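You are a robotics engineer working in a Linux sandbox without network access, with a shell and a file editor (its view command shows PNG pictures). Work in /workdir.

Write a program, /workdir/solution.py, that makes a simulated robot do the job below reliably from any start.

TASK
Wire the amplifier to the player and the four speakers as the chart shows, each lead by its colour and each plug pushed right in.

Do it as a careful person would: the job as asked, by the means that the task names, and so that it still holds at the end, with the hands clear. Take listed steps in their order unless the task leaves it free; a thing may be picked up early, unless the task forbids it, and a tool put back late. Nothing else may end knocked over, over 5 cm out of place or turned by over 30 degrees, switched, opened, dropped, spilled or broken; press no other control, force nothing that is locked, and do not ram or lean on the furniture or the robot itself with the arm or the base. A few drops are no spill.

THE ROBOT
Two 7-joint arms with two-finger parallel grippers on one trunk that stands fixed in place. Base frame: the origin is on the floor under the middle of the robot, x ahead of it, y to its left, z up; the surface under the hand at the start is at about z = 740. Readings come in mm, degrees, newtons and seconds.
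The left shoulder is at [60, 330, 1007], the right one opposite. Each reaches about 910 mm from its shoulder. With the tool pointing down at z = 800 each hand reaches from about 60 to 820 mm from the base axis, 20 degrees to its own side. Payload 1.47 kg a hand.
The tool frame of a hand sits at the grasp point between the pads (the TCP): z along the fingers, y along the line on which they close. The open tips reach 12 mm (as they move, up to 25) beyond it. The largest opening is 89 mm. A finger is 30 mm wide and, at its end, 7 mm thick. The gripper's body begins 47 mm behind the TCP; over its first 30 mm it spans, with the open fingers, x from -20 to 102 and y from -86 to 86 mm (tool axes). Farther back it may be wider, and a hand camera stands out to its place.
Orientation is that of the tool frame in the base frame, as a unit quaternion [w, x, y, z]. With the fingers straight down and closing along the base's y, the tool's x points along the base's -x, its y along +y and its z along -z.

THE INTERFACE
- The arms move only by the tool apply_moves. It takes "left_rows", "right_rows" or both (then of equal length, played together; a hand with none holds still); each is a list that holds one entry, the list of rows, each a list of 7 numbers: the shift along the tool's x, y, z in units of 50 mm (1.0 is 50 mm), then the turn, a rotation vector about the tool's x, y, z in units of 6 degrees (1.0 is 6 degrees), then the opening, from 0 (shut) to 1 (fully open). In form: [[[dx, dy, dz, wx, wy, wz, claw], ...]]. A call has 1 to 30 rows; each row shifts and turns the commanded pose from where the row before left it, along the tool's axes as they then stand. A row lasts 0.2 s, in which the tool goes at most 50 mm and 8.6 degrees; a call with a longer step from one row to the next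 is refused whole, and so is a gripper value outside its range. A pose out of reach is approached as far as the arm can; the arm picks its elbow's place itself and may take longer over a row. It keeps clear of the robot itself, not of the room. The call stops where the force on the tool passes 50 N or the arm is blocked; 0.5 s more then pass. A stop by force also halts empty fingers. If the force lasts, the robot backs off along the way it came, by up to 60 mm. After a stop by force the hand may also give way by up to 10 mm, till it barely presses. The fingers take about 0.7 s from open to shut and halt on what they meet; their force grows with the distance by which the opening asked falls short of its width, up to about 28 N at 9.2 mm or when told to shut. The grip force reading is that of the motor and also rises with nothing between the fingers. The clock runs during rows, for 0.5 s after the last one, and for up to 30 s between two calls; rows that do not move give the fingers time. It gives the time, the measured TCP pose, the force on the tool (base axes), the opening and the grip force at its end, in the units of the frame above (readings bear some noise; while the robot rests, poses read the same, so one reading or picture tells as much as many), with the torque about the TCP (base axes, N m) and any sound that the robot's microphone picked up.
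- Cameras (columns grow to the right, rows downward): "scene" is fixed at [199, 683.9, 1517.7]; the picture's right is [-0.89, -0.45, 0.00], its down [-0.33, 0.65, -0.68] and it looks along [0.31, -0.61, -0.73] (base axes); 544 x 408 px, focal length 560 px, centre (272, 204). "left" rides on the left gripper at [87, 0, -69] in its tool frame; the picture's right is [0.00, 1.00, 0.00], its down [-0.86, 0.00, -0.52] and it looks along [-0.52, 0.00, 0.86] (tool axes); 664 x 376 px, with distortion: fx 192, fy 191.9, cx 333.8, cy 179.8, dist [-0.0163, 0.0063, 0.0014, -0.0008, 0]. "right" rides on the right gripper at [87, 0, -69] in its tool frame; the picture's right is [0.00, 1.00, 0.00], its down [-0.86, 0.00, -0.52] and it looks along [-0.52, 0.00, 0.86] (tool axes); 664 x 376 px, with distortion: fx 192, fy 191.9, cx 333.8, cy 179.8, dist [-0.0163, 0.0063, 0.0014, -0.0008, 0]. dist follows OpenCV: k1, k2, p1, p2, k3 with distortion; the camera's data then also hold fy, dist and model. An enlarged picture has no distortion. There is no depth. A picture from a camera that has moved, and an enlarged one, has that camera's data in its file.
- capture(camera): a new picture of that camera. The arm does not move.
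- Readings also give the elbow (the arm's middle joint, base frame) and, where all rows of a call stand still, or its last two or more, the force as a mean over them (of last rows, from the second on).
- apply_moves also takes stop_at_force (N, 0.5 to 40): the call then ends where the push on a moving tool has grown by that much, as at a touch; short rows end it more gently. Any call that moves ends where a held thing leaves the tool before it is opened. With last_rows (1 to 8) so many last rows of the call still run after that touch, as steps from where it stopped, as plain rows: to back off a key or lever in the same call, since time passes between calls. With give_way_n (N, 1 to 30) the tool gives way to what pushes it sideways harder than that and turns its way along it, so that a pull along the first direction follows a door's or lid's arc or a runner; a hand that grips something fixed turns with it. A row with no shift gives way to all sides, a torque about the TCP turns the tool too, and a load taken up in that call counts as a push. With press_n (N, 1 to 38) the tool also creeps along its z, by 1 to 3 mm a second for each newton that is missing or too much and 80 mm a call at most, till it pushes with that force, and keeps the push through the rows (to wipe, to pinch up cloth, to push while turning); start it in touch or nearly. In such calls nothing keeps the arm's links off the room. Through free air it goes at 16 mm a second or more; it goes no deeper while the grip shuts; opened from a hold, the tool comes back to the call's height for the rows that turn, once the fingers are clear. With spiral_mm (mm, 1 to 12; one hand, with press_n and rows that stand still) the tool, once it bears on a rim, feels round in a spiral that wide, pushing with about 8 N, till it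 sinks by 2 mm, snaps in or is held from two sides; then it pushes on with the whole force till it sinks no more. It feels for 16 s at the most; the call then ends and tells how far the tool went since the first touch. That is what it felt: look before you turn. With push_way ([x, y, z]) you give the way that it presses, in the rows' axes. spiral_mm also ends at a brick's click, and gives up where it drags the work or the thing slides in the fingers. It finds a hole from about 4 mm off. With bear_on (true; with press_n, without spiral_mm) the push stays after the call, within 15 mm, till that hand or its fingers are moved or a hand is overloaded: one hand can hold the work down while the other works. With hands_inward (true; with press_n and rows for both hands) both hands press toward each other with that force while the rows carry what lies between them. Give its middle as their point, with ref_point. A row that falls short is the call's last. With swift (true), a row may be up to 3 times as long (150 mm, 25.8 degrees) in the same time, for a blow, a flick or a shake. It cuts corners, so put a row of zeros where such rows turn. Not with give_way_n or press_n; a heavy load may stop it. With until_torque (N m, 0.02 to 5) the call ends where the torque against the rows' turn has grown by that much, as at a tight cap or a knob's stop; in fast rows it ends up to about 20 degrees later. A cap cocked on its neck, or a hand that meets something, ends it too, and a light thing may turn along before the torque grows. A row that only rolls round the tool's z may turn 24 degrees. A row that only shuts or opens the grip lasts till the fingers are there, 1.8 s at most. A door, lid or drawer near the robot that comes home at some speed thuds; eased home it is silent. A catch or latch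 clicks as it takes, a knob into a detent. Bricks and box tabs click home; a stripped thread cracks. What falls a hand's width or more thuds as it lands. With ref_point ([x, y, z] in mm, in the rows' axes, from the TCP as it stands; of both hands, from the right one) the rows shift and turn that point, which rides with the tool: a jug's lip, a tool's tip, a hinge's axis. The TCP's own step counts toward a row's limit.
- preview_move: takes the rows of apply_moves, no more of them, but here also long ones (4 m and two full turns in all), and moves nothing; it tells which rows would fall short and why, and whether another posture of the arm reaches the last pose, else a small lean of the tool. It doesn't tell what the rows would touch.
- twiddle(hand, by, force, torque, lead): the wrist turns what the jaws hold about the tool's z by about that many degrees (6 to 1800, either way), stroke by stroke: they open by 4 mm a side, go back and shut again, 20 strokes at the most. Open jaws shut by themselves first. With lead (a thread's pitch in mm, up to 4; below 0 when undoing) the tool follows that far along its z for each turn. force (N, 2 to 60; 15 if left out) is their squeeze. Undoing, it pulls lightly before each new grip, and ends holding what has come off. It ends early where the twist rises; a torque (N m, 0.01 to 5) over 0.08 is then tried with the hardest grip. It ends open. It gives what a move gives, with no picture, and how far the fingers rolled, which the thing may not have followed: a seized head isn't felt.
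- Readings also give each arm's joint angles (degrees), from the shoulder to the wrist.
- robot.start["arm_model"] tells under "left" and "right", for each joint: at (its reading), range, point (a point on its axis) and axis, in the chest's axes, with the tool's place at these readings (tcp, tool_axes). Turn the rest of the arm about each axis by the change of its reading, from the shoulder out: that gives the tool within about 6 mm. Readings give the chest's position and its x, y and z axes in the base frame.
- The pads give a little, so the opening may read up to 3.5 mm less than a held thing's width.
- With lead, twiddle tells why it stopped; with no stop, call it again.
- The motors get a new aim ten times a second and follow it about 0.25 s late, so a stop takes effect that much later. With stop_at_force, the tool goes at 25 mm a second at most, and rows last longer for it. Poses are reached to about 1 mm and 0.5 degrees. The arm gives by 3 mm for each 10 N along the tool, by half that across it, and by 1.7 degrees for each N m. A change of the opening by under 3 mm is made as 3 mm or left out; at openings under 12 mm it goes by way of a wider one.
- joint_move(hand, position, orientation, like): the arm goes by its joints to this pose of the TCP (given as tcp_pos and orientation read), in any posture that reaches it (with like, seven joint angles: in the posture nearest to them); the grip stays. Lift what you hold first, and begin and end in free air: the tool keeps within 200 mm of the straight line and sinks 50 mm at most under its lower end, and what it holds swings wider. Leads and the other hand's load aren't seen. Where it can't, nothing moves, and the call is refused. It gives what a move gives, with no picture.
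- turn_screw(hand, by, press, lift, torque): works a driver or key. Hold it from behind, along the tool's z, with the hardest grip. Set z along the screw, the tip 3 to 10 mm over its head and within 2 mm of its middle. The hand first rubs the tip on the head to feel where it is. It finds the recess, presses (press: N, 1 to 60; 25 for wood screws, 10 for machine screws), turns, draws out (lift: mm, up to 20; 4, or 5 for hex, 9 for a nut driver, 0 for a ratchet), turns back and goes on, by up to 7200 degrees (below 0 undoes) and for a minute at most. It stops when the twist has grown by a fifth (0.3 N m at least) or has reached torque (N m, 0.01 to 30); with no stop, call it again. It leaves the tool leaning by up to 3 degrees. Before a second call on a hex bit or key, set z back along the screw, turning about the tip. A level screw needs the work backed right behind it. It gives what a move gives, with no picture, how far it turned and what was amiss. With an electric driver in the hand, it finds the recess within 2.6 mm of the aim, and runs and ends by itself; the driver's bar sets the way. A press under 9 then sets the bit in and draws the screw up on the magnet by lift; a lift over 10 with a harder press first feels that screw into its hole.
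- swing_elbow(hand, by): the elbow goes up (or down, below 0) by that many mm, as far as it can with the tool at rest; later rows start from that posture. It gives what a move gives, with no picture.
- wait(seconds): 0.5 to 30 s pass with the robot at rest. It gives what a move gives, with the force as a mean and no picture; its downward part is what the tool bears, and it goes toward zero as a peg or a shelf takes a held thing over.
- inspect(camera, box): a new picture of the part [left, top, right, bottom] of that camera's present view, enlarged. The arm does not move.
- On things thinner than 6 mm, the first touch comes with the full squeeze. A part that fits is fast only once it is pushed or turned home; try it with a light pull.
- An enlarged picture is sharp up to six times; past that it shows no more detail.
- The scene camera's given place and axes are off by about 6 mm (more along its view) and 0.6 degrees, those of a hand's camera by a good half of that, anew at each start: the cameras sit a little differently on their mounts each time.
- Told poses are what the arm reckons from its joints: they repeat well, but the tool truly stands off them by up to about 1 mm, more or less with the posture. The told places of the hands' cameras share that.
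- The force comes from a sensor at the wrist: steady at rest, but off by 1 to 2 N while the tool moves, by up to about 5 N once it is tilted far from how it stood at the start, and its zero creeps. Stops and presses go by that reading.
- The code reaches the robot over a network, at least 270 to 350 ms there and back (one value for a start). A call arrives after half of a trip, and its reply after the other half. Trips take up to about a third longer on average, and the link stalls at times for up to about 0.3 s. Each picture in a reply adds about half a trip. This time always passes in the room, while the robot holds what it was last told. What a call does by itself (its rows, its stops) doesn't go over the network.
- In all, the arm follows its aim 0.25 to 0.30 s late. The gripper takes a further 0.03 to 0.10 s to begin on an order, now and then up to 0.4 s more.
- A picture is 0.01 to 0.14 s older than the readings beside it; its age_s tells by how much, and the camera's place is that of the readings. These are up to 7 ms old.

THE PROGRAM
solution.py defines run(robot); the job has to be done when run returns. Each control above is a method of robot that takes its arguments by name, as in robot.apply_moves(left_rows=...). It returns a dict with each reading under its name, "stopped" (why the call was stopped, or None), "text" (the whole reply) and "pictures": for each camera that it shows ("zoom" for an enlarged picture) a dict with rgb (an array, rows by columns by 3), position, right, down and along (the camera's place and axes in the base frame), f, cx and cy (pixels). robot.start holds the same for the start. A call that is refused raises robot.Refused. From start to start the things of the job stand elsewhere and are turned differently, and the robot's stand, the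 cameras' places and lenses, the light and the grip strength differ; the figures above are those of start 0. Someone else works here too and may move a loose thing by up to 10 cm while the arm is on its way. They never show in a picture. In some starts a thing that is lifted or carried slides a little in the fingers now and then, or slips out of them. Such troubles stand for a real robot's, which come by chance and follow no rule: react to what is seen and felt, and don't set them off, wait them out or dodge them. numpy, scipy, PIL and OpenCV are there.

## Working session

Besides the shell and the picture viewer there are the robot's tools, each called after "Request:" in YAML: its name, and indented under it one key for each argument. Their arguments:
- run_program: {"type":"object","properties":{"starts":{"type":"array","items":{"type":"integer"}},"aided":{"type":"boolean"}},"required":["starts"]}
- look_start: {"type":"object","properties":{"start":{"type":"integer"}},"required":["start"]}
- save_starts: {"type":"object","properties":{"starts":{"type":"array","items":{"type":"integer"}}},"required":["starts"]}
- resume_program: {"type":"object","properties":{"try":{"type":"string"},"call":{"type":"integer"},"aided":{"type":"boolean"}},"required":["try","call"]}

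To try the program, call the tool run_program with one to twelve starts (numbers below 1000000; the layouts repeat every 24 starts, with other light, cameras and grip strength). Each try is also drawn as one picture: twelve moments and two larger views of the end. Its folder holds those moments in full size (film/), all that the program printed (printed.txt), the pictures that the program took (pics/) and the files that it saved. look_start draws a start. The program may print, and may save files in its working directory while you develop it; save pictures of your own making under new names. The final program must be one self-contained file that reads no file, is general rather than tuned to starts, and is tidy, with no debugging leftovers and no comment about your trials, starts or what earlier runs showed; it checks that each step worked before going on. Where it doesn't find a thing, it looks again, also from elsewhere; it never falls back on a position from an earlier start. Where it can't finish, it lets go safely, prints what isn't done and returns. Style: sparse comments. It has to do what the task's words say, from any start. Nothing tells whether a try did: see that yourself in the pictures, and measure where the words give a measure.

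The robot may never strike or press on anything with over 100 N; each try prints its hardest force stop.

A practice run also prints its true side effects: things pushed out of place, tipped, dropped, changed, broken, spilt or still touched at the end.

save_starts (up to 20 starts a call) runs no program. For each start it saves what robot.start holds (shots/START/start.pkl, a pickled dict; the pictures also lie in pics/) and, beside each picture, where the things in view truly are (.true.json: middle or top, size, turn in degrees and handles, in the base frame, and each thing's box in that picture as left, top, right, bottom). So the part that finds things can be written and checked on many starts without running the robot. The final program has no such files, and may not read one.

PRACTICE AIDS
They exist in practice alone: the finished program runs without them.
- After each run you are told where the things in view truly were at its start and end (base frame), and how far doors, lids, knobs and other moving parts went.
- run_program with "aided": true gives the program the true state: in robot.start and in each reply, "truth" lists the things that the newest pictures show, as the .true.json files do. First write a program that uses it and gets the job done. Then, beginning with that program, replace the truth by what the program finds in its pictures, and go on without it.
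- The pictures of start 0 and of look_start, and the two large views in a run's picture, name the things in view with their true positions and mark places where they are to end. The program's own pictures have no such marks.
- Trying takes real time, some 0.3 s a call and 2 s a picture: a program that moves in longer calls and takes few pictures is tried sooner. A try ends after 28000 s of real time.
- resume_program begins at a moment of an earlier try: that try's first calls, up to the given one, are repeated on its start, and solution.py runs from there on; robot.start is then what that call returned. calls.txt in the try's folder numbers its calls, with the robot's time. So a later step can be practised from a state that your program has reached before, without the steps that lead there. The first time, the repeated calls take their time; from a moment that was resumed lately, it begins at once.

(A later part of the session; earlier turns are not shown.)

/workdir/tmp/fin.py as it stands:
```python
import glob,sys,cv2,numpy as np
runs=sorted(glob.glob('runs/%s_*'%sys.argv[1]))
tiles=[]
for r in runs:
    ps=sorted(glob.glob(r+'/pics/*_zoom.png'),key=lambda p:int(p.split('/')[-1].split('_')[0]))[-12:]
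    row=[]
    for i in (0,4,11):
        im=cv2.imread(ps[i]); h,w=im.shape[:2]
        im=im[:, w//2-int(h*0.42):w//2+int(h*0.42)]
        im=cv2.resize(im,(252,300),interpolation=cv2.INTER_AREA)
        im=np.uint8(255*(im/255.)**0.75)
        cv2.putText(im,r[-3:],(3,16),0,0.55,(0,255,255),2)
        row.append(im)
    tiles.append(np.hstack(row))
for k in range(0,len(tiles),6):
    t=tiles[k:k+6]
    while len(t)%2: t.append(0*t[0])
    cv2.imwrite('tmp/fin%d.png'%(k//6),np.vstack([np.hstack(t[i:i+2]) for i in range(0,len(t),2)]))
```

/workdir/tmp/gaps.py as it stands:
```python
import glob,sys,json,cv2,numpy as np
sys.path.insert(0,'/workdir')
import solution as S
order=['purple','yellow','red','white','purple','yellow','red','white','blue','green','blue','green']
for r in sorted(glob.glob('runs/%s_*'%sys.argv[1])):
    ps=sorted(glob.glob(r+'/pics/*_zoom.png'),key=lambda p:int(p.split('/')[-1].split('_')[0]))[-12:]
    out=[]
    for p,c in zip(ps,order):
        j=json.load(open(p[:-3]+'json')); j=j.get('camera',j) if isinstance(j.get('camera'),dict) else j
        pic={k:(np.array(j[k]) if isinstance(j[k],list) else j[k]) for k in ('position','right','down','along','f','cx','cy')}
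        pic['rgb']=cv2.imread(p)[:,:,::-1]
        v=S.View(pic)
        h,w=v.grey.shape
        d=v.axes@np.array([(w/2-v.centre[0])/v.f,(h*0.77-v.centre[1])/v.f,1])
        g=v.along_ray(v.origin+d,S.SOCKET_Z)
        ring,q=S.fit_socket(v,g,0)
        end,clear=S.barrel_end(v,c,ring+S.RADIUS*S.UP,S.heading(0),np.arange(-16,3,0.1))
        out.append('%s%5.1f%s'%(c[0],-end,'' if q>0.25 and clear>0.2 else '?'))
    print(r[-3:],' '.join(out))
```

View /workdir/tmp/ends.png

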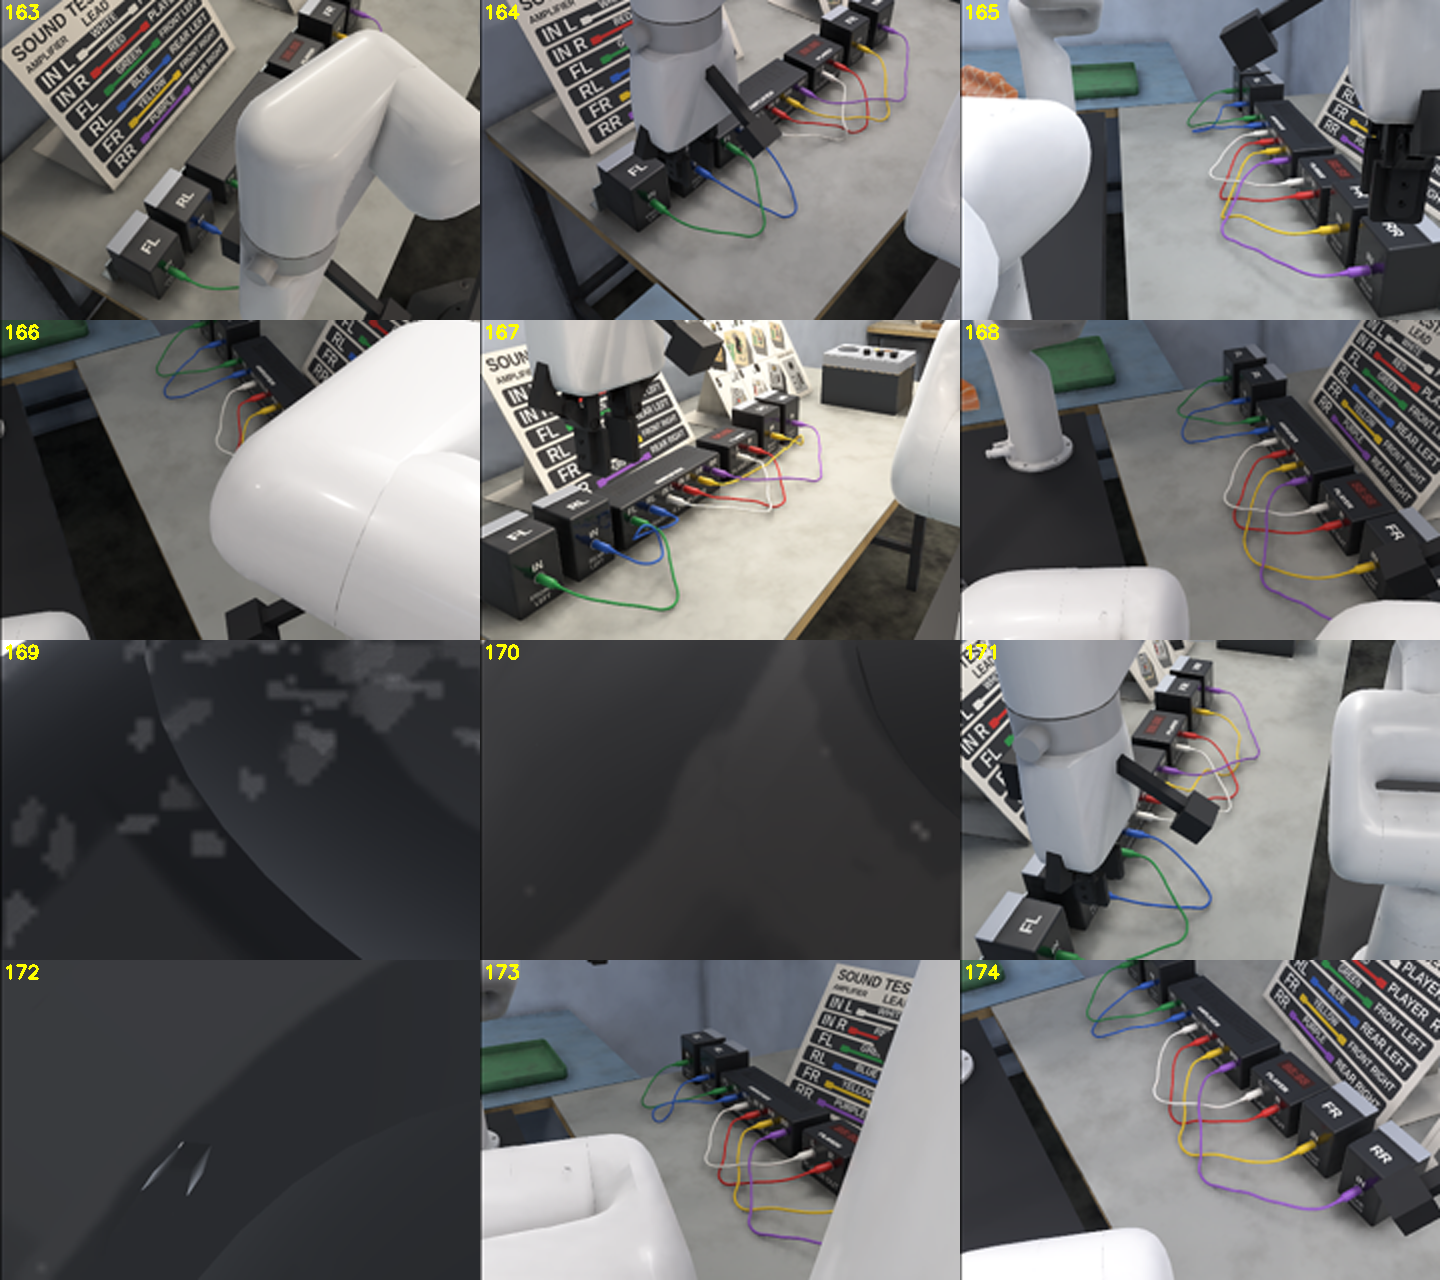

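Request:
run_program:
  starts: [175,177,179,182,184,187,188,190,193,195,196,197]

```text
start 175: the program ran to its end; ended at 1771 s after 839 calls; force stops 0; side effects: none; picture: runs/048_start175/film.png
truly, at the start (base frame, mm): white audio lead middle [395.0, 231.0, 743.0]; white jack plug middle [396.0, 132.0, 746.0], turned 170.0 degrees; white jack plug middle [360.0, 138.0, 746.0], turned 170.0 degrees; red audio lead middle [488.0, -75.0, 743.0]; red jack plug middle [504.0, 24.0, 746.0], turned 1.0 degrees; red jack plug middle [468.0, 23.0, 746.0], turned -179.0 degrees; green audio lead middle [321.0, 276.0, 743.0]; green jack plug middle [317.0, 177.0, 746.0], turned 167.0 degrees; green jack plug middle [282.0, 185.0, 746.0], turned 167.0 degrees; blue audio lead middle [448.0, 300.0, 755.0]; blue jack plug middle [496.0, 256.0, 746.0], turned -163.0 degrees; blue jack plug middle [461.0, 245.0, 746.0], turned 18.0 degrees; yellow audio lead middle [450.0, 12.0, 742.0]; yellow jack plug middle [489.0, 115.0, 746.0], turned 21.0 degrees; yellow jack plug middle [456.0, 102.0, 746.0], turned -159.0 degrees; purple audio lead middle [322.0, -55.0, 742.0]
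truly, at the end (base frame, mm): white audio lead middle [445.0, 57.0, 769.0]; white jack plug middle [524.0, 158.0, 785.0], turned -98.0 degrees; white jack plug middle [524.0, -46.0, 785.0], turned -93.0 degrees; red audio lead middle [451.0, 10.0, 768.0]; red jack plug middle [524.0, 116.0, 785.0], turned 91.0 degrees; red jack plug middle [524.0, -89.0, 785.0], turned 91.0 degrees; green audio lead middle [439.0, 331.0, 774.0]; green jack plug middle [524.0, 419.0, 785.0], turned -91.0 degrees; green jack plug middle [524.0, 242.0, 785.0], turned -91.0 degrees; blue audio lead middle [469.0, 265.0, 778.0]; blue jack plug middle [524.0, 333.0, 785.0], turned 106.0 degrees; blue jack plug middle [524.0, 201.0, 785.0], turned -92.0 degrees; yellow audio lead middle [444.0, -51.0, 765.0]; yellow jack plug middle [524.0, -181.0, 785.0], turned 86.0 degrees; yellow jack plug middle [524.0, 74.0, 785.0], turned 83.0 degrees; purple audio lead middle [435.0, -118.0, 764.0]
Setback: the yellow plug is not where it was

start 177: the program ran to its end; ended at 1394 s after 621 calls; force stops 0; side effects: none; picture: runs/048_start177/film.png
truly, at the start (base frame, mm): white audio lead middle [394.0, 264.0, 743.0]; white jack plug middle [398.0, 165.0, 746.0], turned 173.0 degrees; white jack plug middle [363.0, 170.0, 746.0], turned 172.0 degrees; red audio lead middle [494.0, 5.0, 743.0]; red jack plug middle [483.0, 104.0, 746.0], turned 19.0 degrees; red jack plug middle [449.0, 93.0, 746.0], turned -161.0 degrees; green audio lead middle [274.0, 375.0, 743.0]; green jack plug middle [317.0, 286.0, 746.0], turned -165.0 degrees; green jack plug middle [282.0, 277.0, 746.0], turned -165.0 degrees; blue audio lead middle [465.0, 318.0, 743.0];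 blue jack plug middle [482.0, 221.0, 746.0], turned -179.0 degrees; blue jack plug middle [446.0, 222.0, 746.0], turned -179.0 degrees; yellow audio lead middle [412.0, -15.0, 742.0]; yellow jack plug middle [406.0, 97.0, 746.0], turned 12.0 degrees; yellow jack plug middle [371.0, 89.0, 746.0], turned -167.0 degrees; purple audio lead middle [319.0, -68.0, 742.0]
truly, at the end (base frame, mm): white audio lead middle [442.0, 116.0, 779.0]; white jack plug middle [524.0, 216.0, 785.0], turned -90.0 degrees; white jack plug middle [524.0, 16.0, 785.0], turned -92.0 degrees; red audio lead middle [453.0, 72.0, 771.0]; red jack plug middle [524.0, 174.0, 785.0], turned -89.0 degrees; red jack plug middle [524.0, -28.0, 785.0], turned -90.0 degrees; green audio lead middle [443.0, 394.0, 766.0]; green jack plug middle [524.0, 485.0, 785.0], turned -96.0 degrees; green jack plug middle [524.0, 301.0, 785.0], turned -91.0 degrees; blue audio lead middle [443.0, 322.0, 769.0]; blue jack plug middle [524.0, 259.0, 785.0], turned -91.0 degrees; blue jack plug middle [524.0, 386.0, 785.0], turned -90.0 degrees; yellow audio lead middle [443.0, 7.0, 771.0]; yellow jack plug middle [524.0, 132.0, 785.0], turned -90.0 degrees; yellow jack plug middle [524.0, -122.0, 785.0], turned -90.0 degrees; purple audio lead middle [440.0, -67.0, 766.0]

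start 179: the program ran to its end; ended at 1337 s after 625 calls; force stops 0; side effects: none; picture: runs/048_start179/film.png
truly, at the start (base frame, mm): white audio lead middle [451.0, 398.0, 743.0]; white jack plug middle [442.0, 299.0, 746.0], turned -112.0 degrees; white jack plug middle [407.0, 308.0, 746.0], turned 164.0 degrees; red audio lead middle [478.0, 59.0, 747.0]; red jack plug middle [520.0, 149.0, 746.0], turned -16.0 degrees; red jack plug middle [485.0, 159.0, 746.0], turned 167.0 degrees; green audio lead middle [446.0, 287.0, 743.0]; green jack plug middle [415.0, 194.0, 746.0], turned 151.0 degrees; green jack plug middle [384.0, 211.0, 746.0], turned 151.0 degrees; blue audio lead middle [526.0, 358.0, 743.0]; blue jack plug middle [527.0, 258.0, 746.0], turned 159.0 degrees; blue jack plug middle [494.0, 271.0, 746.0], turned -21.0 degrees; yellow audio lead middle [469.0, -46.0, 742.0]; yellow jack plug middle [456.0, 65.0, 746.0], turned 16.0 degrees; yellow jack plug middle [421.0, 55.0, 746.0], turned -163.0 degrees; purple audio lead middle [367.0, -43.0, 742.0]
truly, at the end (base frame, mm): white audio lead middle [506.0, 158.0, 770.0]; white jack plug middle [574.0, 57.0, 785.0], turned -90.0 degrees; white jack plug middle [574.0, 257.0, 785.0], turned -90.0 degrees; red audio lead middle [493.0, 113.0, 766.0]; red jack plug middle [574.0, 13.0, 785.0], turned -85.0 degrees; red jack plug middle [574.0, 215.0, 785.0], turned -89.0 degrees; green audio lead middle [503.0, 431.0, 780.0]; green jack plug middle [574.0, 341.0, 785.0], turned -91.0 degrees; green jack plug middle [574.0, 518.0, 785.0], turned -90.0 degrees; blue audio lead middle [485.0, 358.0, 766.0]; blue jack plug middle [574.0, 421.0, 785.0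], turned 91.0 degrees; blue jack plug middle [574.0, 299.0, 785.0], turned -91.0 degrees; yellow audio lead middle [489.0, 48.0, 764.0]; yellow jack plug middle [574.0, -76.0, 785.0], turned -88.0 degrees; yellow jack plug middle [574.0, 173.0, 785.0], turned -89.0 degrees; purple audio lead middle [490.0, -27.0, 768.0]

start 182: the program ran to its end; ended at 1480 s after 693 calls; force stops 1, the hardest at 50 N; side effects: none; picture: runs/048_start182/film.png
truly, at the start (base frame, mm): white audio lead middle [319.0, 191.0, 745.0]; white jack plug middle [348.0, 94.0, 746.0], turned -172.0 degrees; white jack plug middle [304.0, 94.0, 746.0], turned -164.0 degrees; red audio lead middle [397.0, -46.0, 744.0]; red jack plug middle [430.0, 46.0, 746.0], turned 163.0 degrees; red jack plug middle [396.0, 56.0, 746.0], turned 163.0 degrees; green audio lead middle [300.0, 196.0, 744.0]; green jack plug middle [265.0, 102.0, 746.0], turned -34.0 degrees; green jack plug middle [233.0, 125.0, 746.0], turned -30.0 degrees; blue audio lead middle [434.0, 255.0, 743.0]; blue jack plug middle [419.0, 156.0, 746.0], turned 152.0 degrees; blue jack plug middle [387.0, 173.0, 746.0], turned -28.0 degrees; yellow audio lead middle [391.0, -173.0, 742.0]; yellow jack plug middle [364.0, -64.0, 746.0], turned 22.0 degrees; yellow jack plug middle [331.0, -78.0, 746.0], turned -157.0 degrees; purple audio lead middle [279.0, -111.0, 742.0]
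truly, at the end (base frame, mm): white audio lead middle [432.0, 93.0, 785.0]; white jack plug middle [474.0, 159.0, 785.0], turned -92.0 degrees; white jack plug middle [474.0, -44.0, 785.0], turned -92.0 degrees; red audio lead middle [409.0, 9.0, 770.0]; red jack plug middle [474.0, 116.0, 785.0], turned -90.0 degrees; red jack plug middle [474.0, -88.0, 785.0], turned -90.0 degrees; green audio lead middle [432.0, 294.0, 785.0]; green jack plug middle [474.0, 422.0, 785.0], turned 92.0 degrees; green jack plug middle [474.0, 242.0, 785.0], turned 91.0 degrees; blue audio lead middle [386.0, 261.0, 764.0]; blue jack plug middle [474.0, 332.0, 785.0], turned -101.0 degrees; blue jack plug middle [474.0, 201.0, 785.0], turned -91.0 degrees; yellow audio lead middle [392.0, -56.0, 765.0]; yellow jack plug middle [474.0, -181.0, 785.0], turned 85.0 degrees; yellow jack plug middle [474.0, 74.0, 785.0], turned 80.0 degrees; purple audio lead middle [388.0, -121.0, 764.0]
Setback: the right hand was held up
Setback: the right hand was held up

start 184: the program ran to its end; ended at 1206 s after 572 calls; force stops 0; side effects: none; picture: runs/048_start184/film.png
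truly, at the start (base frame, mm): white audio lead middle [323.0, 331.0, 743.0]; white jack plug middle [351.0, 235.0, 746.0], turned -174.0 degrees; white jack plug middle [315.0, 232.0, 746.0], turned 6.0 degrees; red audio lead middle [374.0, -107.0, 743.0]; red jack plug middle [424.0, -20.0, 746.0], turned -20.0 degrees; red jack plug middle [390.0, -8.0, 746.0], turned 161.0 degrees; green audio lead middle [298.0, 225.0, 743.0]; green jack plug middle [308.0, 125.0, 746.0], turned 156.0 degrees; green jack plug middle [275.0, 140.0, 746.0], turned -169.0 degrees; blue audio lead middle [383.0, 185.0, 743.0]; blue jack plug middle [431.0, 105.0, 746.0], turned -147.0 degrees; blue jack plug middle [401.0, 86.0, 746.0], turned 33.0 degrees; yellow audio lead middle [313.0, -101.0, 742.0]; yellow jack plug middle [348.0, 6.0, 746.0], turned -13.0 degrees; yellow jack plug middle [314.0, 12.0, 746.0], turned 171.0 degrees; purple audio lead middle [250.0, -82.0, 742.0]
truly, at the end (base frame, mm): white audio lead middle [399.0, 66.0, 773.0]; white jack plug middle [474.0, -42.0, 785.0], turned -92.0 degrees; white jack plug middle [474.0, 167.0, 785.0], turned -89.0 degrees; red audio lead middle [397.0, 19.0, 764.0]; red jack plug middle [474.0, -86.0, 785.0], turned -52.0 degrees; red jack plug middle [474.0, 125.0, 785.0], turned -89.0 degrees; green audio lead middle [393.0, 332.0, 769.0]; green jack plug middle [474.0, 425.0, 785.0], turned 116.0 degrees; green jack plug middle [474.0, 251.0, 785.0], turned -92.0 degrees; blue audio lead middle [386.0, 281.0, 764.0]; blue jack plug middle [474.0, 333.0, 785.0], turned -104.0 degrees; blue jack plug middle [474.0, 209.0, 785.0], turned -91.0 degrees; yellow audio lead middle [393.0, -50.0, 765.0]; yellow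 jack plug middle [474.0, -182.0, 785.0], turned 82.0 degrees; yellow jack plug middle [474.0, 83.0, 785.0], turned -89.0 degrees; purple audio lead middle [391.0, -117.0, 765.0]

start 187: the program ran to its end; ended at 1285 s after 593 calls; force stops 0; side effects: none; picture: runs/048_start187/film.png
truly, at the start (base frame, mm): white audio lead middle [433.0, 240.0, 743.0]; white jack plug middle [453.0, 142.0, 746.0], turned -179.0 degrees; white jack plug middle [417.0, 142.0, 746.0], turned -179.0 degrees; red audio lead middle [533.0, -60.0, 743.0]; red jack plug middle [529.0, 42.0, 746.0], turned 30.0 degrees; red jack plug middle [498.0, 24.0, 746.0], turned -150.0 degrees; green audio lead middle [320.0, 242.0, 743.0]; green jack plug middle [369.0, 156.0, 746.0], turned -161.0 degrees; green jack plug middle [335.0, 144.0, 746.0], turned -161.0 degrees; blue audio lead middle [536.0, 306.0, 743.0]; blue jack plug middle [539.0, 207.0, 746.0], turned 173.0 degrees; blue jack plug middle [504.0, 213.0, 746.0], turned 173.0 degrees; yellow audio lead middle [420.0, -149.0, 745.0]; yellow jack plug middle [441.0, -41.0, 746.0], turned -3.0 degrees; yellow jack plug middle [412.0, -37.0, 746.0], turned -6.0 degrees; purple audio lead middle [406.0, -54.0, 742.0]
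truly, at the end (base frame, mm): white audio lead middle [495.0, 58.0, 773.0]; white jack plug middle [574.0, 161.0, 785.0], turned -99.0 degrees; white jack plug middle [574.0, -46.0, 785.0], turned -91.0 degrees; red audio lead middle [510.0, 12.0, 769.0]; red jack plug middle [574.0, 119.0, 785.0], turned -89.0 degrees; red jack plug middle [574.0, -90.0, 785.0], turned -89.0 degrees; green audio lead middle [492.0, 336.0, 766.0]; green jack plug middle [574.0, 424.0, 785.0], turned -94.0 degrees; green jack plug middle [574.0, 245.0, 785.0], turned -91.0 degrees; blue audio lead middle [494.0, 269.0, 768.0]; blue jack plug middle [574.0, 203.0, 785.0], turned -91.0 degrees; blue jack plug middle [574.0, 335.0, 785.0], turned -90.0 degrees; yellow audio lead middle [491.0, -53.0, 767.0]; yellow jack plug middle [574.0, -185.0, 785.0], turned 86.0 degrees; yellow jack plug middle [574.0, 77.0, 785.0], turned -89.0 degrees; purple audio lead middle [489.0, -121.0, 767.0]

start 188: the program ran to its end; ended at 1252 s after 592 calls; force stops 0; side effects: none; picture: runs/048_start188/film.png
truly, at the start (base frame, mm): white audio lead middle [336.0, 309.0, 743.0]; white jack plug middle [388.0, 224.0, 746.0], turned -159.0 degrees; white jack plug middle [354.0, 211.0, 746.0], turned -159.0 degrees; red audio lead middle [455.0, -44.0, 743.0]; red jack plug middle [471.0, 55.0, 746.0], turned 1.0 degrees; red jack plug middle [435.0, 54.0, 746.0], turned -178.0 degrees; green audio lead middle [303.0, 207.0, 743.0]; green jack plug middle [341.0, 115.0, 746.0], turned -168.0 degrees; green jack plug middle [305.0, 108.0, 746.0], turned -168.0 degrees; blue audio lead middle [463.0, 272.0, 743.0]; blue jack plug middle [474.0, 175.0, 746.0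], turned 177.0 degrees; blue jack plug middle [438.0, 177.0, 746.0], turned 177.0 degrees; yellow audio lead middle [380.0, -124.0, 742.0]; yellow jack plug middle [398.0, -13.0, 746.0], turned -1.0 degrees; yellow jack plug middle [362.0, -13.0, 746.0], turned -179.0 degrees; purple audio lead middle [267.0, -141.0, 742.0]
truly, at the end (base frame, mm): white audio lead middle [444.0, 67.0, 771.0]; white jack plug middle [524.0, -32.0, 785.0], turned 89.0 degrees; white jack plug middle [524.0, 165.0, 785.0], turned -89.0 degrees; red audio lead middle [444.0, 20.0, 767.0]; red jack plug middle [524.0, -76.0, 785.0], turned 85.0 degrees; red jack plug middle [524.0, 123.0, 785.0], turned -90.0 degrees; green audio lead middle [439.0, 336.0, 769.0]; green jack plug middle [524.0, 420.0, 785.0], turned 110.0 degrees; green jack plug middle [524.0, 249.0, 785.0], turned -91.0 degrees; blue audio lead middle [434.0, 267.0, 764.0]; blue jack plug middle [524.0, 328.0, 785.0], turned 91.0 degrees; blue jack plug middle [524.0, 207.0, 785.0], turned -91.0 degrees; yellow audio lead middle [437.0, -43.0, 766.0]; yellow jack plug middle [524.0, -166.0, 785.0], turned -89.0 degrees; yellow jack plug middle [524.0, 81.0, 785.0], turned -89.0 degrees; purple audio lead middle [437.0, -115.0, 769.0]

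start 190: the program ran to its end; ended at 1468 s after 690 calls; force stops 0; side effects: none; picture: runs/048_start190/film.png
truly, at the start (base frame, mm): white audio lead middle [431.0, 200.0, 743.0]; white jack plug middle [449.0, 102.0, 746.0], turned 180.0 degrees; white jack plug middle [413.0, 103.0, 746.0], turned 180.0 degrees; red audio lead middle [532.0, -151.0, 743.0]; red jack plug middle [531.0, -51.0, 746.0], turned 11.0 degrees; red jack plug middle [495.0, -58.0, 746.0], turned -168.0 degrees; green audio lead middle [351.0, 302.0, 743.0]; green jack plug middle [363.0, 204.0, 746.0], turned 176.0 degrees; green jack plug middle [327.0, 206.0, 746.0], turned 176.0 degrees; blue audio lead middle [542.0, 171.0, 743.0]; blue jack plug middle [532.0, 72.0, 746.0], turned 158.0 degrees; blue jack plug middle [498.0, 85.0, 746.0], turned -23.0 degrees; yellow audio lead middle [395.0, -3.0, 742.0]; yellow jack plug middle [369.0, 107.0, 746.0], turned 22.0 degrees; yellow jack plug middle [336.0, 93.0, 746.0], turned -157.0 degrees; purple audio lead middle [392.0, -220.0, 742.0]
truly, at the end (base frame, mm): white audio lead middle [499.0, 63.0, 774.0]; white jack plug middle [574.0, 169.0, 785.0], turned -105.0 degrees; white jack plug middle [574.0, -47.0, 785.0], turned -90.0 degrees; red audio lead middle [513.0, 18.0, 770.0]; red jack plug middle [574.0, 127.0, 785.0], turned -89.0 degrees; red jack plug middle [574.0, -90.0, 785.0], turned 88.0 degrees; green audio lead middle [488.0, 340.0, 776.0]; green jack plug middle [574.0, 424.0, 785.0], turned -91.0 degrees; green jack plug middle [574.0, 253.0, 785.0], turned -91.0 degrees; blue audio lead middle [486.0, 272.0, 766.0]; blue jack plug middle [574.0, 335.0, 785.0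], turned -90.0 degrees; blue jack plug middle [574.0, 211.0, 785.0], turned -90.0 degrees; yellow audio lead middle [492.0, -47.0, 766.0]; yellow jack plug middle [574.0, -180.0, 785.0], turned -88.0 degrees; yellow jack plug middle [574.0, 85.0, 785.0], turned -89.0 degrees; purple audio lead middle [491.0, -116.0, 768.0]
Setback: the right hand was held up

start 193: the program ran to its end; ended at 1625 s after 767 calls; force stops 0; side effects: none; picture: runs/048_start193/film.png
truly, at the start (base frame, mm): white audio lead middle [308.0, 300.0, 744.0]; white jack plug middle [351.0, 212.0, 746.0], turned 16.0 degrees; white jack plug middle [325.0, 201.0, 746.0], turned -4.0 degrees; red audio lead middle [423.0, -34.0, 743.0]; red jack plug middle [437.0, 65.0, 746.0], turned 2.0 degrees; red jack plug middle [401.0, 64.0, 746.0], turned -177.0 degrees; green audio lead middle [309.0, 220.0, 743.0]; green jack plug middle [340.0, 128.0, 746.0], turned 6.0 degrees; green jack plug middle [305.0, 121.0, 746.0], turned 11.0 degrees; blue audio lead middle [430.0, 242.0, 743.0]; blue jack plug middle [434.0, 144.0, 746.0], turned 173.0 degrees; blue jack plug middle [399.0, 149.0, 746.0], turned 173.0 degrees; yellow audio lead middle [304.0, -76.0, 745.0]; yellow jack plug middle [359.0, 27.0, 746.0], turned 159.0 degrees; yellow jack plug middle [328.0, 28.0, 746.0], turned 159.0 degrees; purple audio lead middle [266.0, -16.0, 742.0]
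truly, at the end (base frame, mm): white audio lead middle [393.0, 58.0, 779.0]; white jack plug middle [474.0, 156.0, 785.0], turned -90.0 degrees; white jack plug middle [474.0, -44.0, 785.0], turned -91.0 degrees; red audio lead middle [405.0, 13.0, 773.0]; red jack plug middle [474.0, 114.0, 785.0], turned -89.0 degrees; red jack plug middle [474.0, -88.0, 785.0], turned -90.0 degrees; green audio lead middle [392.0, 335.0, 770.0]; green jack plug middle [474.0, 426.0, 785.0], turned 136.0 degrees; green jack plug middle [474.0, 240.0, 785.0], turned -91.0 degrees; blue audio lead middle [386.0, 268.0, 764.0]; blue jack plug middle [474.0, 330.0, 785.0], turned -118.0 degrees; blue jack plug middle [474.0, 198.0, 785.0], turned -91.0 degrees; yellow audio lead middle [388.0, -50.0, 765.0]; yellow jack plug middle [474.0, -174.0, 785.0], turned 89.0 degrees; yellow jack plug middle [474.0, 72.0, 785.0], turned 84.0 degrees; purple audio lead middle [388.0, -124.0, 766.0]
Setback: a finger landed on something

start 195: the program ran to its end; ended at 1286 s after 578 calls; force stops 0; side effects: none; picture: runs/048_start195/film.png
truly, at the start (base frame, mm): white audio lead middle [317.0, 182.0, 743.0]; white jack plug middle [348.0, 87.0, 746.0], turned -172.0 degrees; white jack plug middle [312.0, 82.0, 746.0], turned -172.0 degrees; red audio lead middle [366.0, -55.0, 744.0]; red jack plug middle [426.0, 19.0, 746.0], turned -20.0 degrees; red jack plug middle [396.0, 47.0, 746.0], turned -27.0 degrees; green audio lead middle [233.0, 221.0, 743.0]; green jack plug middle [255.0, 124.0, 746.0], turned -177.0 degrees; green jack plug middle [219.0, 123.0, 746.0], turned -177.0 degrees; blue audio lead middle [388.0, 285.0, 743.0]; blue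 jack plug middle [410.0, 189.0, 746.0], turned -176.0 degrees; blue jack plug middle [374.0, 187.0, 746.0], turned -176.0 degrees; yellow audio lead middle [338.0, -103.0, 743.0]; yellow jack plug middle [353.0, 9.0, 746.0], turned -42.0 degrees; yellow jack plug middle [319.0, 7.0, 746.0], turned 2.0 degrees; purple audio lead middle [269.0, -186.0, 742.0]
truly, at the end (base frame, mm): white audio lead middle [395.0, 55.0, 766.0]; white jack plug middle [474.0, 153.0, 785.0], turned 93.0 degrees; white jack plug middle [474.0, -44.0, 785.0], turned -93.0 degrees; red audio lead middle [394.0, 9.0, 765.0]; red jack plug middle [474.0, -88.0, 785.0], turned -46.0 degrees; red jack plug middle [474.0, 112.0, 785.0], turned -89.0 degrees; green audio lead middle [404.0, 335.0, 764.0]; green jack plug middle [474.0, 425.0, 785.0], turned 94.0 degrees; green jack plug middle [474.0, 238.0, 785.0], turned -91.0 degrees; blue audio lead middle [386.0, 258.0, 763.0]; blue jack plug middle [474.0, 322.0, 785.0], turned -97.0 degrees; blue jack plug middle [474.0, 196.0, 785.0], turned -91.0 degrees; yellow audio lead middle [447.0, -75.0, 765.0]; yellow jack plug middle [474.0, 70.0, 785.0], turned -89.0 degrees; yellow jack plug middle [474.0, -181.0, 785.0], turned -90.0 degrees; purple audio lead middle [385.0, -123.0, 765.0]
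Setback: the fingers closed to 0.0 mm

start 196: the program ran to its end; ended at 1504 s after 699 calls; force stops 0; side effects: none; picture: runs/048_start196/film.png
truly, at the start (base frame, mm): white audio lead middle [458.0, 347.0, 743.0]; white jack plug middle [443.0, 247.0, 746.0], turned 146.0 degrees; white jack plug middle [413.0, 267.0, 746.0], turned 147.0 degrees; red audio lead middle [487.0, -136.0, 743.0]; red jack plug middle [519.0, -41.0, 746.0], turned -9.0 degrees; red jack plug middle [484.0, -36.0, 746.0], turned 172.0 degrees; green audio lead middle [393.0, 297.0, 743.0]; green jack plug middle [382.0, 198.0, 746.0], turned 161.0 degrees; green jack plug middle [348.0, 210.0, 746.0], turned 160.0 degrees; blue audio lead middle [525.0, 179.0, 743.0]; blue jack plug middle [522.0, 80.0, 746.0], turned 169.0 degrees; blue jack plug middle [487.0, 88.0, 746.0], turned 169.0 degrees; yellow audio lead middle [391.0, 7.0, 742.0]; yellow jack plug middle [421.0, 115.0, 746.0], turned -7.0 degrees; yellow jack plug middle [386.0, 119.0, 746.0], turned 174.0 degrees; purple audio lead middle [417.0, -89.0, 743.0]
truly, at the end (base frame, mm): white audio lead middle [521.0, 53.0, 775.0]; white jack plug middle [574.0, 158.0, 785.0], turned -89.0 degrees; white jack plug middle [574.0, -44.0, 785.0], turned -91.0 degrees; red audio lead middle [495.0, 13.0, 764.0]; red jack plug middle [573.0, -87.0, 785.0], turned 82.0 degrees; red jack plug middle [574.0, 116.0, 785.0], turned -89.0 degrees; green audio lead middle [491.0, 331.0, 768.0]; green jack plug middle [574.0, 421.0, 785.0], turned 98.0 degrees; green jack plug middle [574.0, 242.0, 785.0], turned -91.0 degrees; blue audio lead middle [487.0, 268.0, 765.0]; blue jack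 plug middle [574.0, 330.0, 785.0], turned -90.0 degrees; blue jack plug middle [574.0, 200.0, 785.0], turned -91.0 degrees; yellow audio lead middle [502.0, -66.0, 773.0]; yellow jack plug middle [574.0, -173.0, 785.0], turned 74.0 degrees; yellow jack plug middle [574.0, 74.0, 785.0], turned -89.0 degrees; purple audio lead middle [523.0, -130.0, 777.0]
Setback: the fingers closed to 0.0 mm

start 197: the program ran to its end; ended at 1628 s after 731 calls; force stops 0; side effects: none; picture: runs/048_start197/film.png
truly, at the start (base frame, mm): white audio lead middle [400.0, 264.0, 743.0]; white jack plug middle [407.0, 165.0, 746.0], turned 174.0 degrees; white jack plug middle [371.0, 169.0, 746.0], turned 174.0 degrees; red audio lead middle [442.0, -58.0, 744.0]; red jack plug middle [487.0, 32.0, 746.0], turned -17.0 degrees; red jack plug middle [452.0, 42.0, 746.0], turned -15.0 degrees; green audio lead middle [248.0, 293.0, 740.0]; green jack plug middle [320.0, 226.0, 746.0], turned -143.0 degrees; green jack plug middle [291.0, 204.0, 746.0], turned -142.0 degrees; blue audio lead middle [467.0, 291.0, 743.0]; blue jack plug middle [498.0, 197.0, 746.0], turned -171.0 degrees; blue jack plug middle [462.0, 192.0, 746.0], turned -171.0 degrees; yellow audio lead middle [395.0, -75.0, 743.0]; yellow jack plug middle [403.0, 35.0, 746.0], turned 2.0 degrees; yellow jack plug middle [369.0, 36.0, 746.0], turned 5.0 degrees; purple audio lead middle [254.0, -37.0, 740.0]
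truly, at the end (base frame, mm): white audio lead middle [447.0, 55.0, 768.0]; white jack plug middle [524.0, 159.0, 785.0], turned 99.0 degrees; white jack plug middle [524.0, -51.0, 785.0], turned -91.0 degrees; red audio lead middle [447.0, 9.0, 766.0]; red jack plug middle [524.0, 117.0, 785.0], turned -91.0 degrees; red jack plug middle [524.0, -95.0, 785.0], turned -91.0 degrees; green audio lead middle [440.0, 335.0, 773.0]; green jack plug middle [524.0, 425.0, 785.0], turned -90.0 degrees; green jack plug middle [524.0, 243.0, 785.0], turned -91.0 degrees; blue audio lead middle [445.0, 263.0, 770.0]; blue jack plug middle [524.0, 323.0, 785.0], turned -86.0 degrees; blue jack plug middle [524.0, 201.0, 785.0], turned -90.0 degrees; yellow audio lead middle [446.0, -67.0, 771.0]; yellow jack plug middle [524.0, 75.0, 785.0], turned 91.0 degrees; yellow jack plug middle [524.0, -183.0, 785.0], turned -91.0 degrees; purple audio lead middle [435.0, -117.0, 764.0]
Setback: the right hand was held up
```

```bash
cd /workdir && python tmp/gaps.py 048; python tmp/fin.py 048; grep -l "Not done" runs/04[78]_*/printed.txt; cat runs/048_start182/printed.txt; awk 'NF>4' runs/048_start182/calls.txt | head; head -3 runs/048_start182/calls.txt
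```

```text
175 p  0.3 y  0.2 r  0.3 w  0.7 p -0.2 y -0.2 r  0.1 w  0.0 b -0.1 g  0.0 b -0.1 g  0.3
177 p  0.2 y  0.2 r  0.2 w  0.4 p -0.2 y -0.4 r -0.4 w -0.1 b -0.4 g -0.2 b -0.3 g -0.2
179 p -0.2 y -0.4 r -0.2 w  0.5 p  0.4 y  0.3 r  0.1 w  0.5 b  0.3 g  0.3 b  0.2 g  0.2
182 p  0.2 y  0.3 r  0.4 w  0.4 p  0.3 y  0.3 r -0.2 w  0.0 b -0.2 g -0.2 b -0.3 g -0.2
184 p -0.2 y -0.2 r -0.1 w  0.0 p  0.0 y  0.1 r  0.1 w  0.2 b  0.2 g  0.2 b  0.2 g -0.1
187 p  0.3 y  0.2 r  0.2 w  0.4 p  0.4 y  0.3 r  0.3 w  0.3 b  0.3 g  0.3 b  0.2 g  0.3
188 p -0.2 y  0.3 r -0.2 w  0.0 p -0.2 y -0.4 r -0.4 w -0.1 b -0.1 g -0.1 b -0.3 g -0.2
190 p -0.3 y -0.4 r -0.4 w -0.2 p  0.1 y  0.0 r  0.0 w  0.0 b  0.0 g -0.1 b -0.2 g -0.2
193 p  0.1 y -0.2 r  0.1 w  0.2 p  0.3 y  0.0 r -0.3 w -0.1 b -0.4 g  0.0 b -0.3 g -0.3
195 p -0.3 y -0.3 r -0.2 w -0.1 p -0.2 y -0.2 r -0.2 w -0.1 b -0.2 g  0.0 b -0.3 g -0.2
196 p -0.2 y -0.3 r -0.4 w -0.1 p -0.3 y -0.4 r -0.5 w -0.1 b -0.3 g -0.2 b -0.4 g -0.2
197 p -0.2 y -0.5 r -0.4 w -0.1 p -0.1 y -0.1 r -0.2 w -0.1 b -0.3 g -0.2 b -0.3 g -0.3
Setback: the right hand was held up
Setback: the right hand was held up
1 1.6 s apply_moves
2 2.6 s apply_moves
3 6.4 s joint_move
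```

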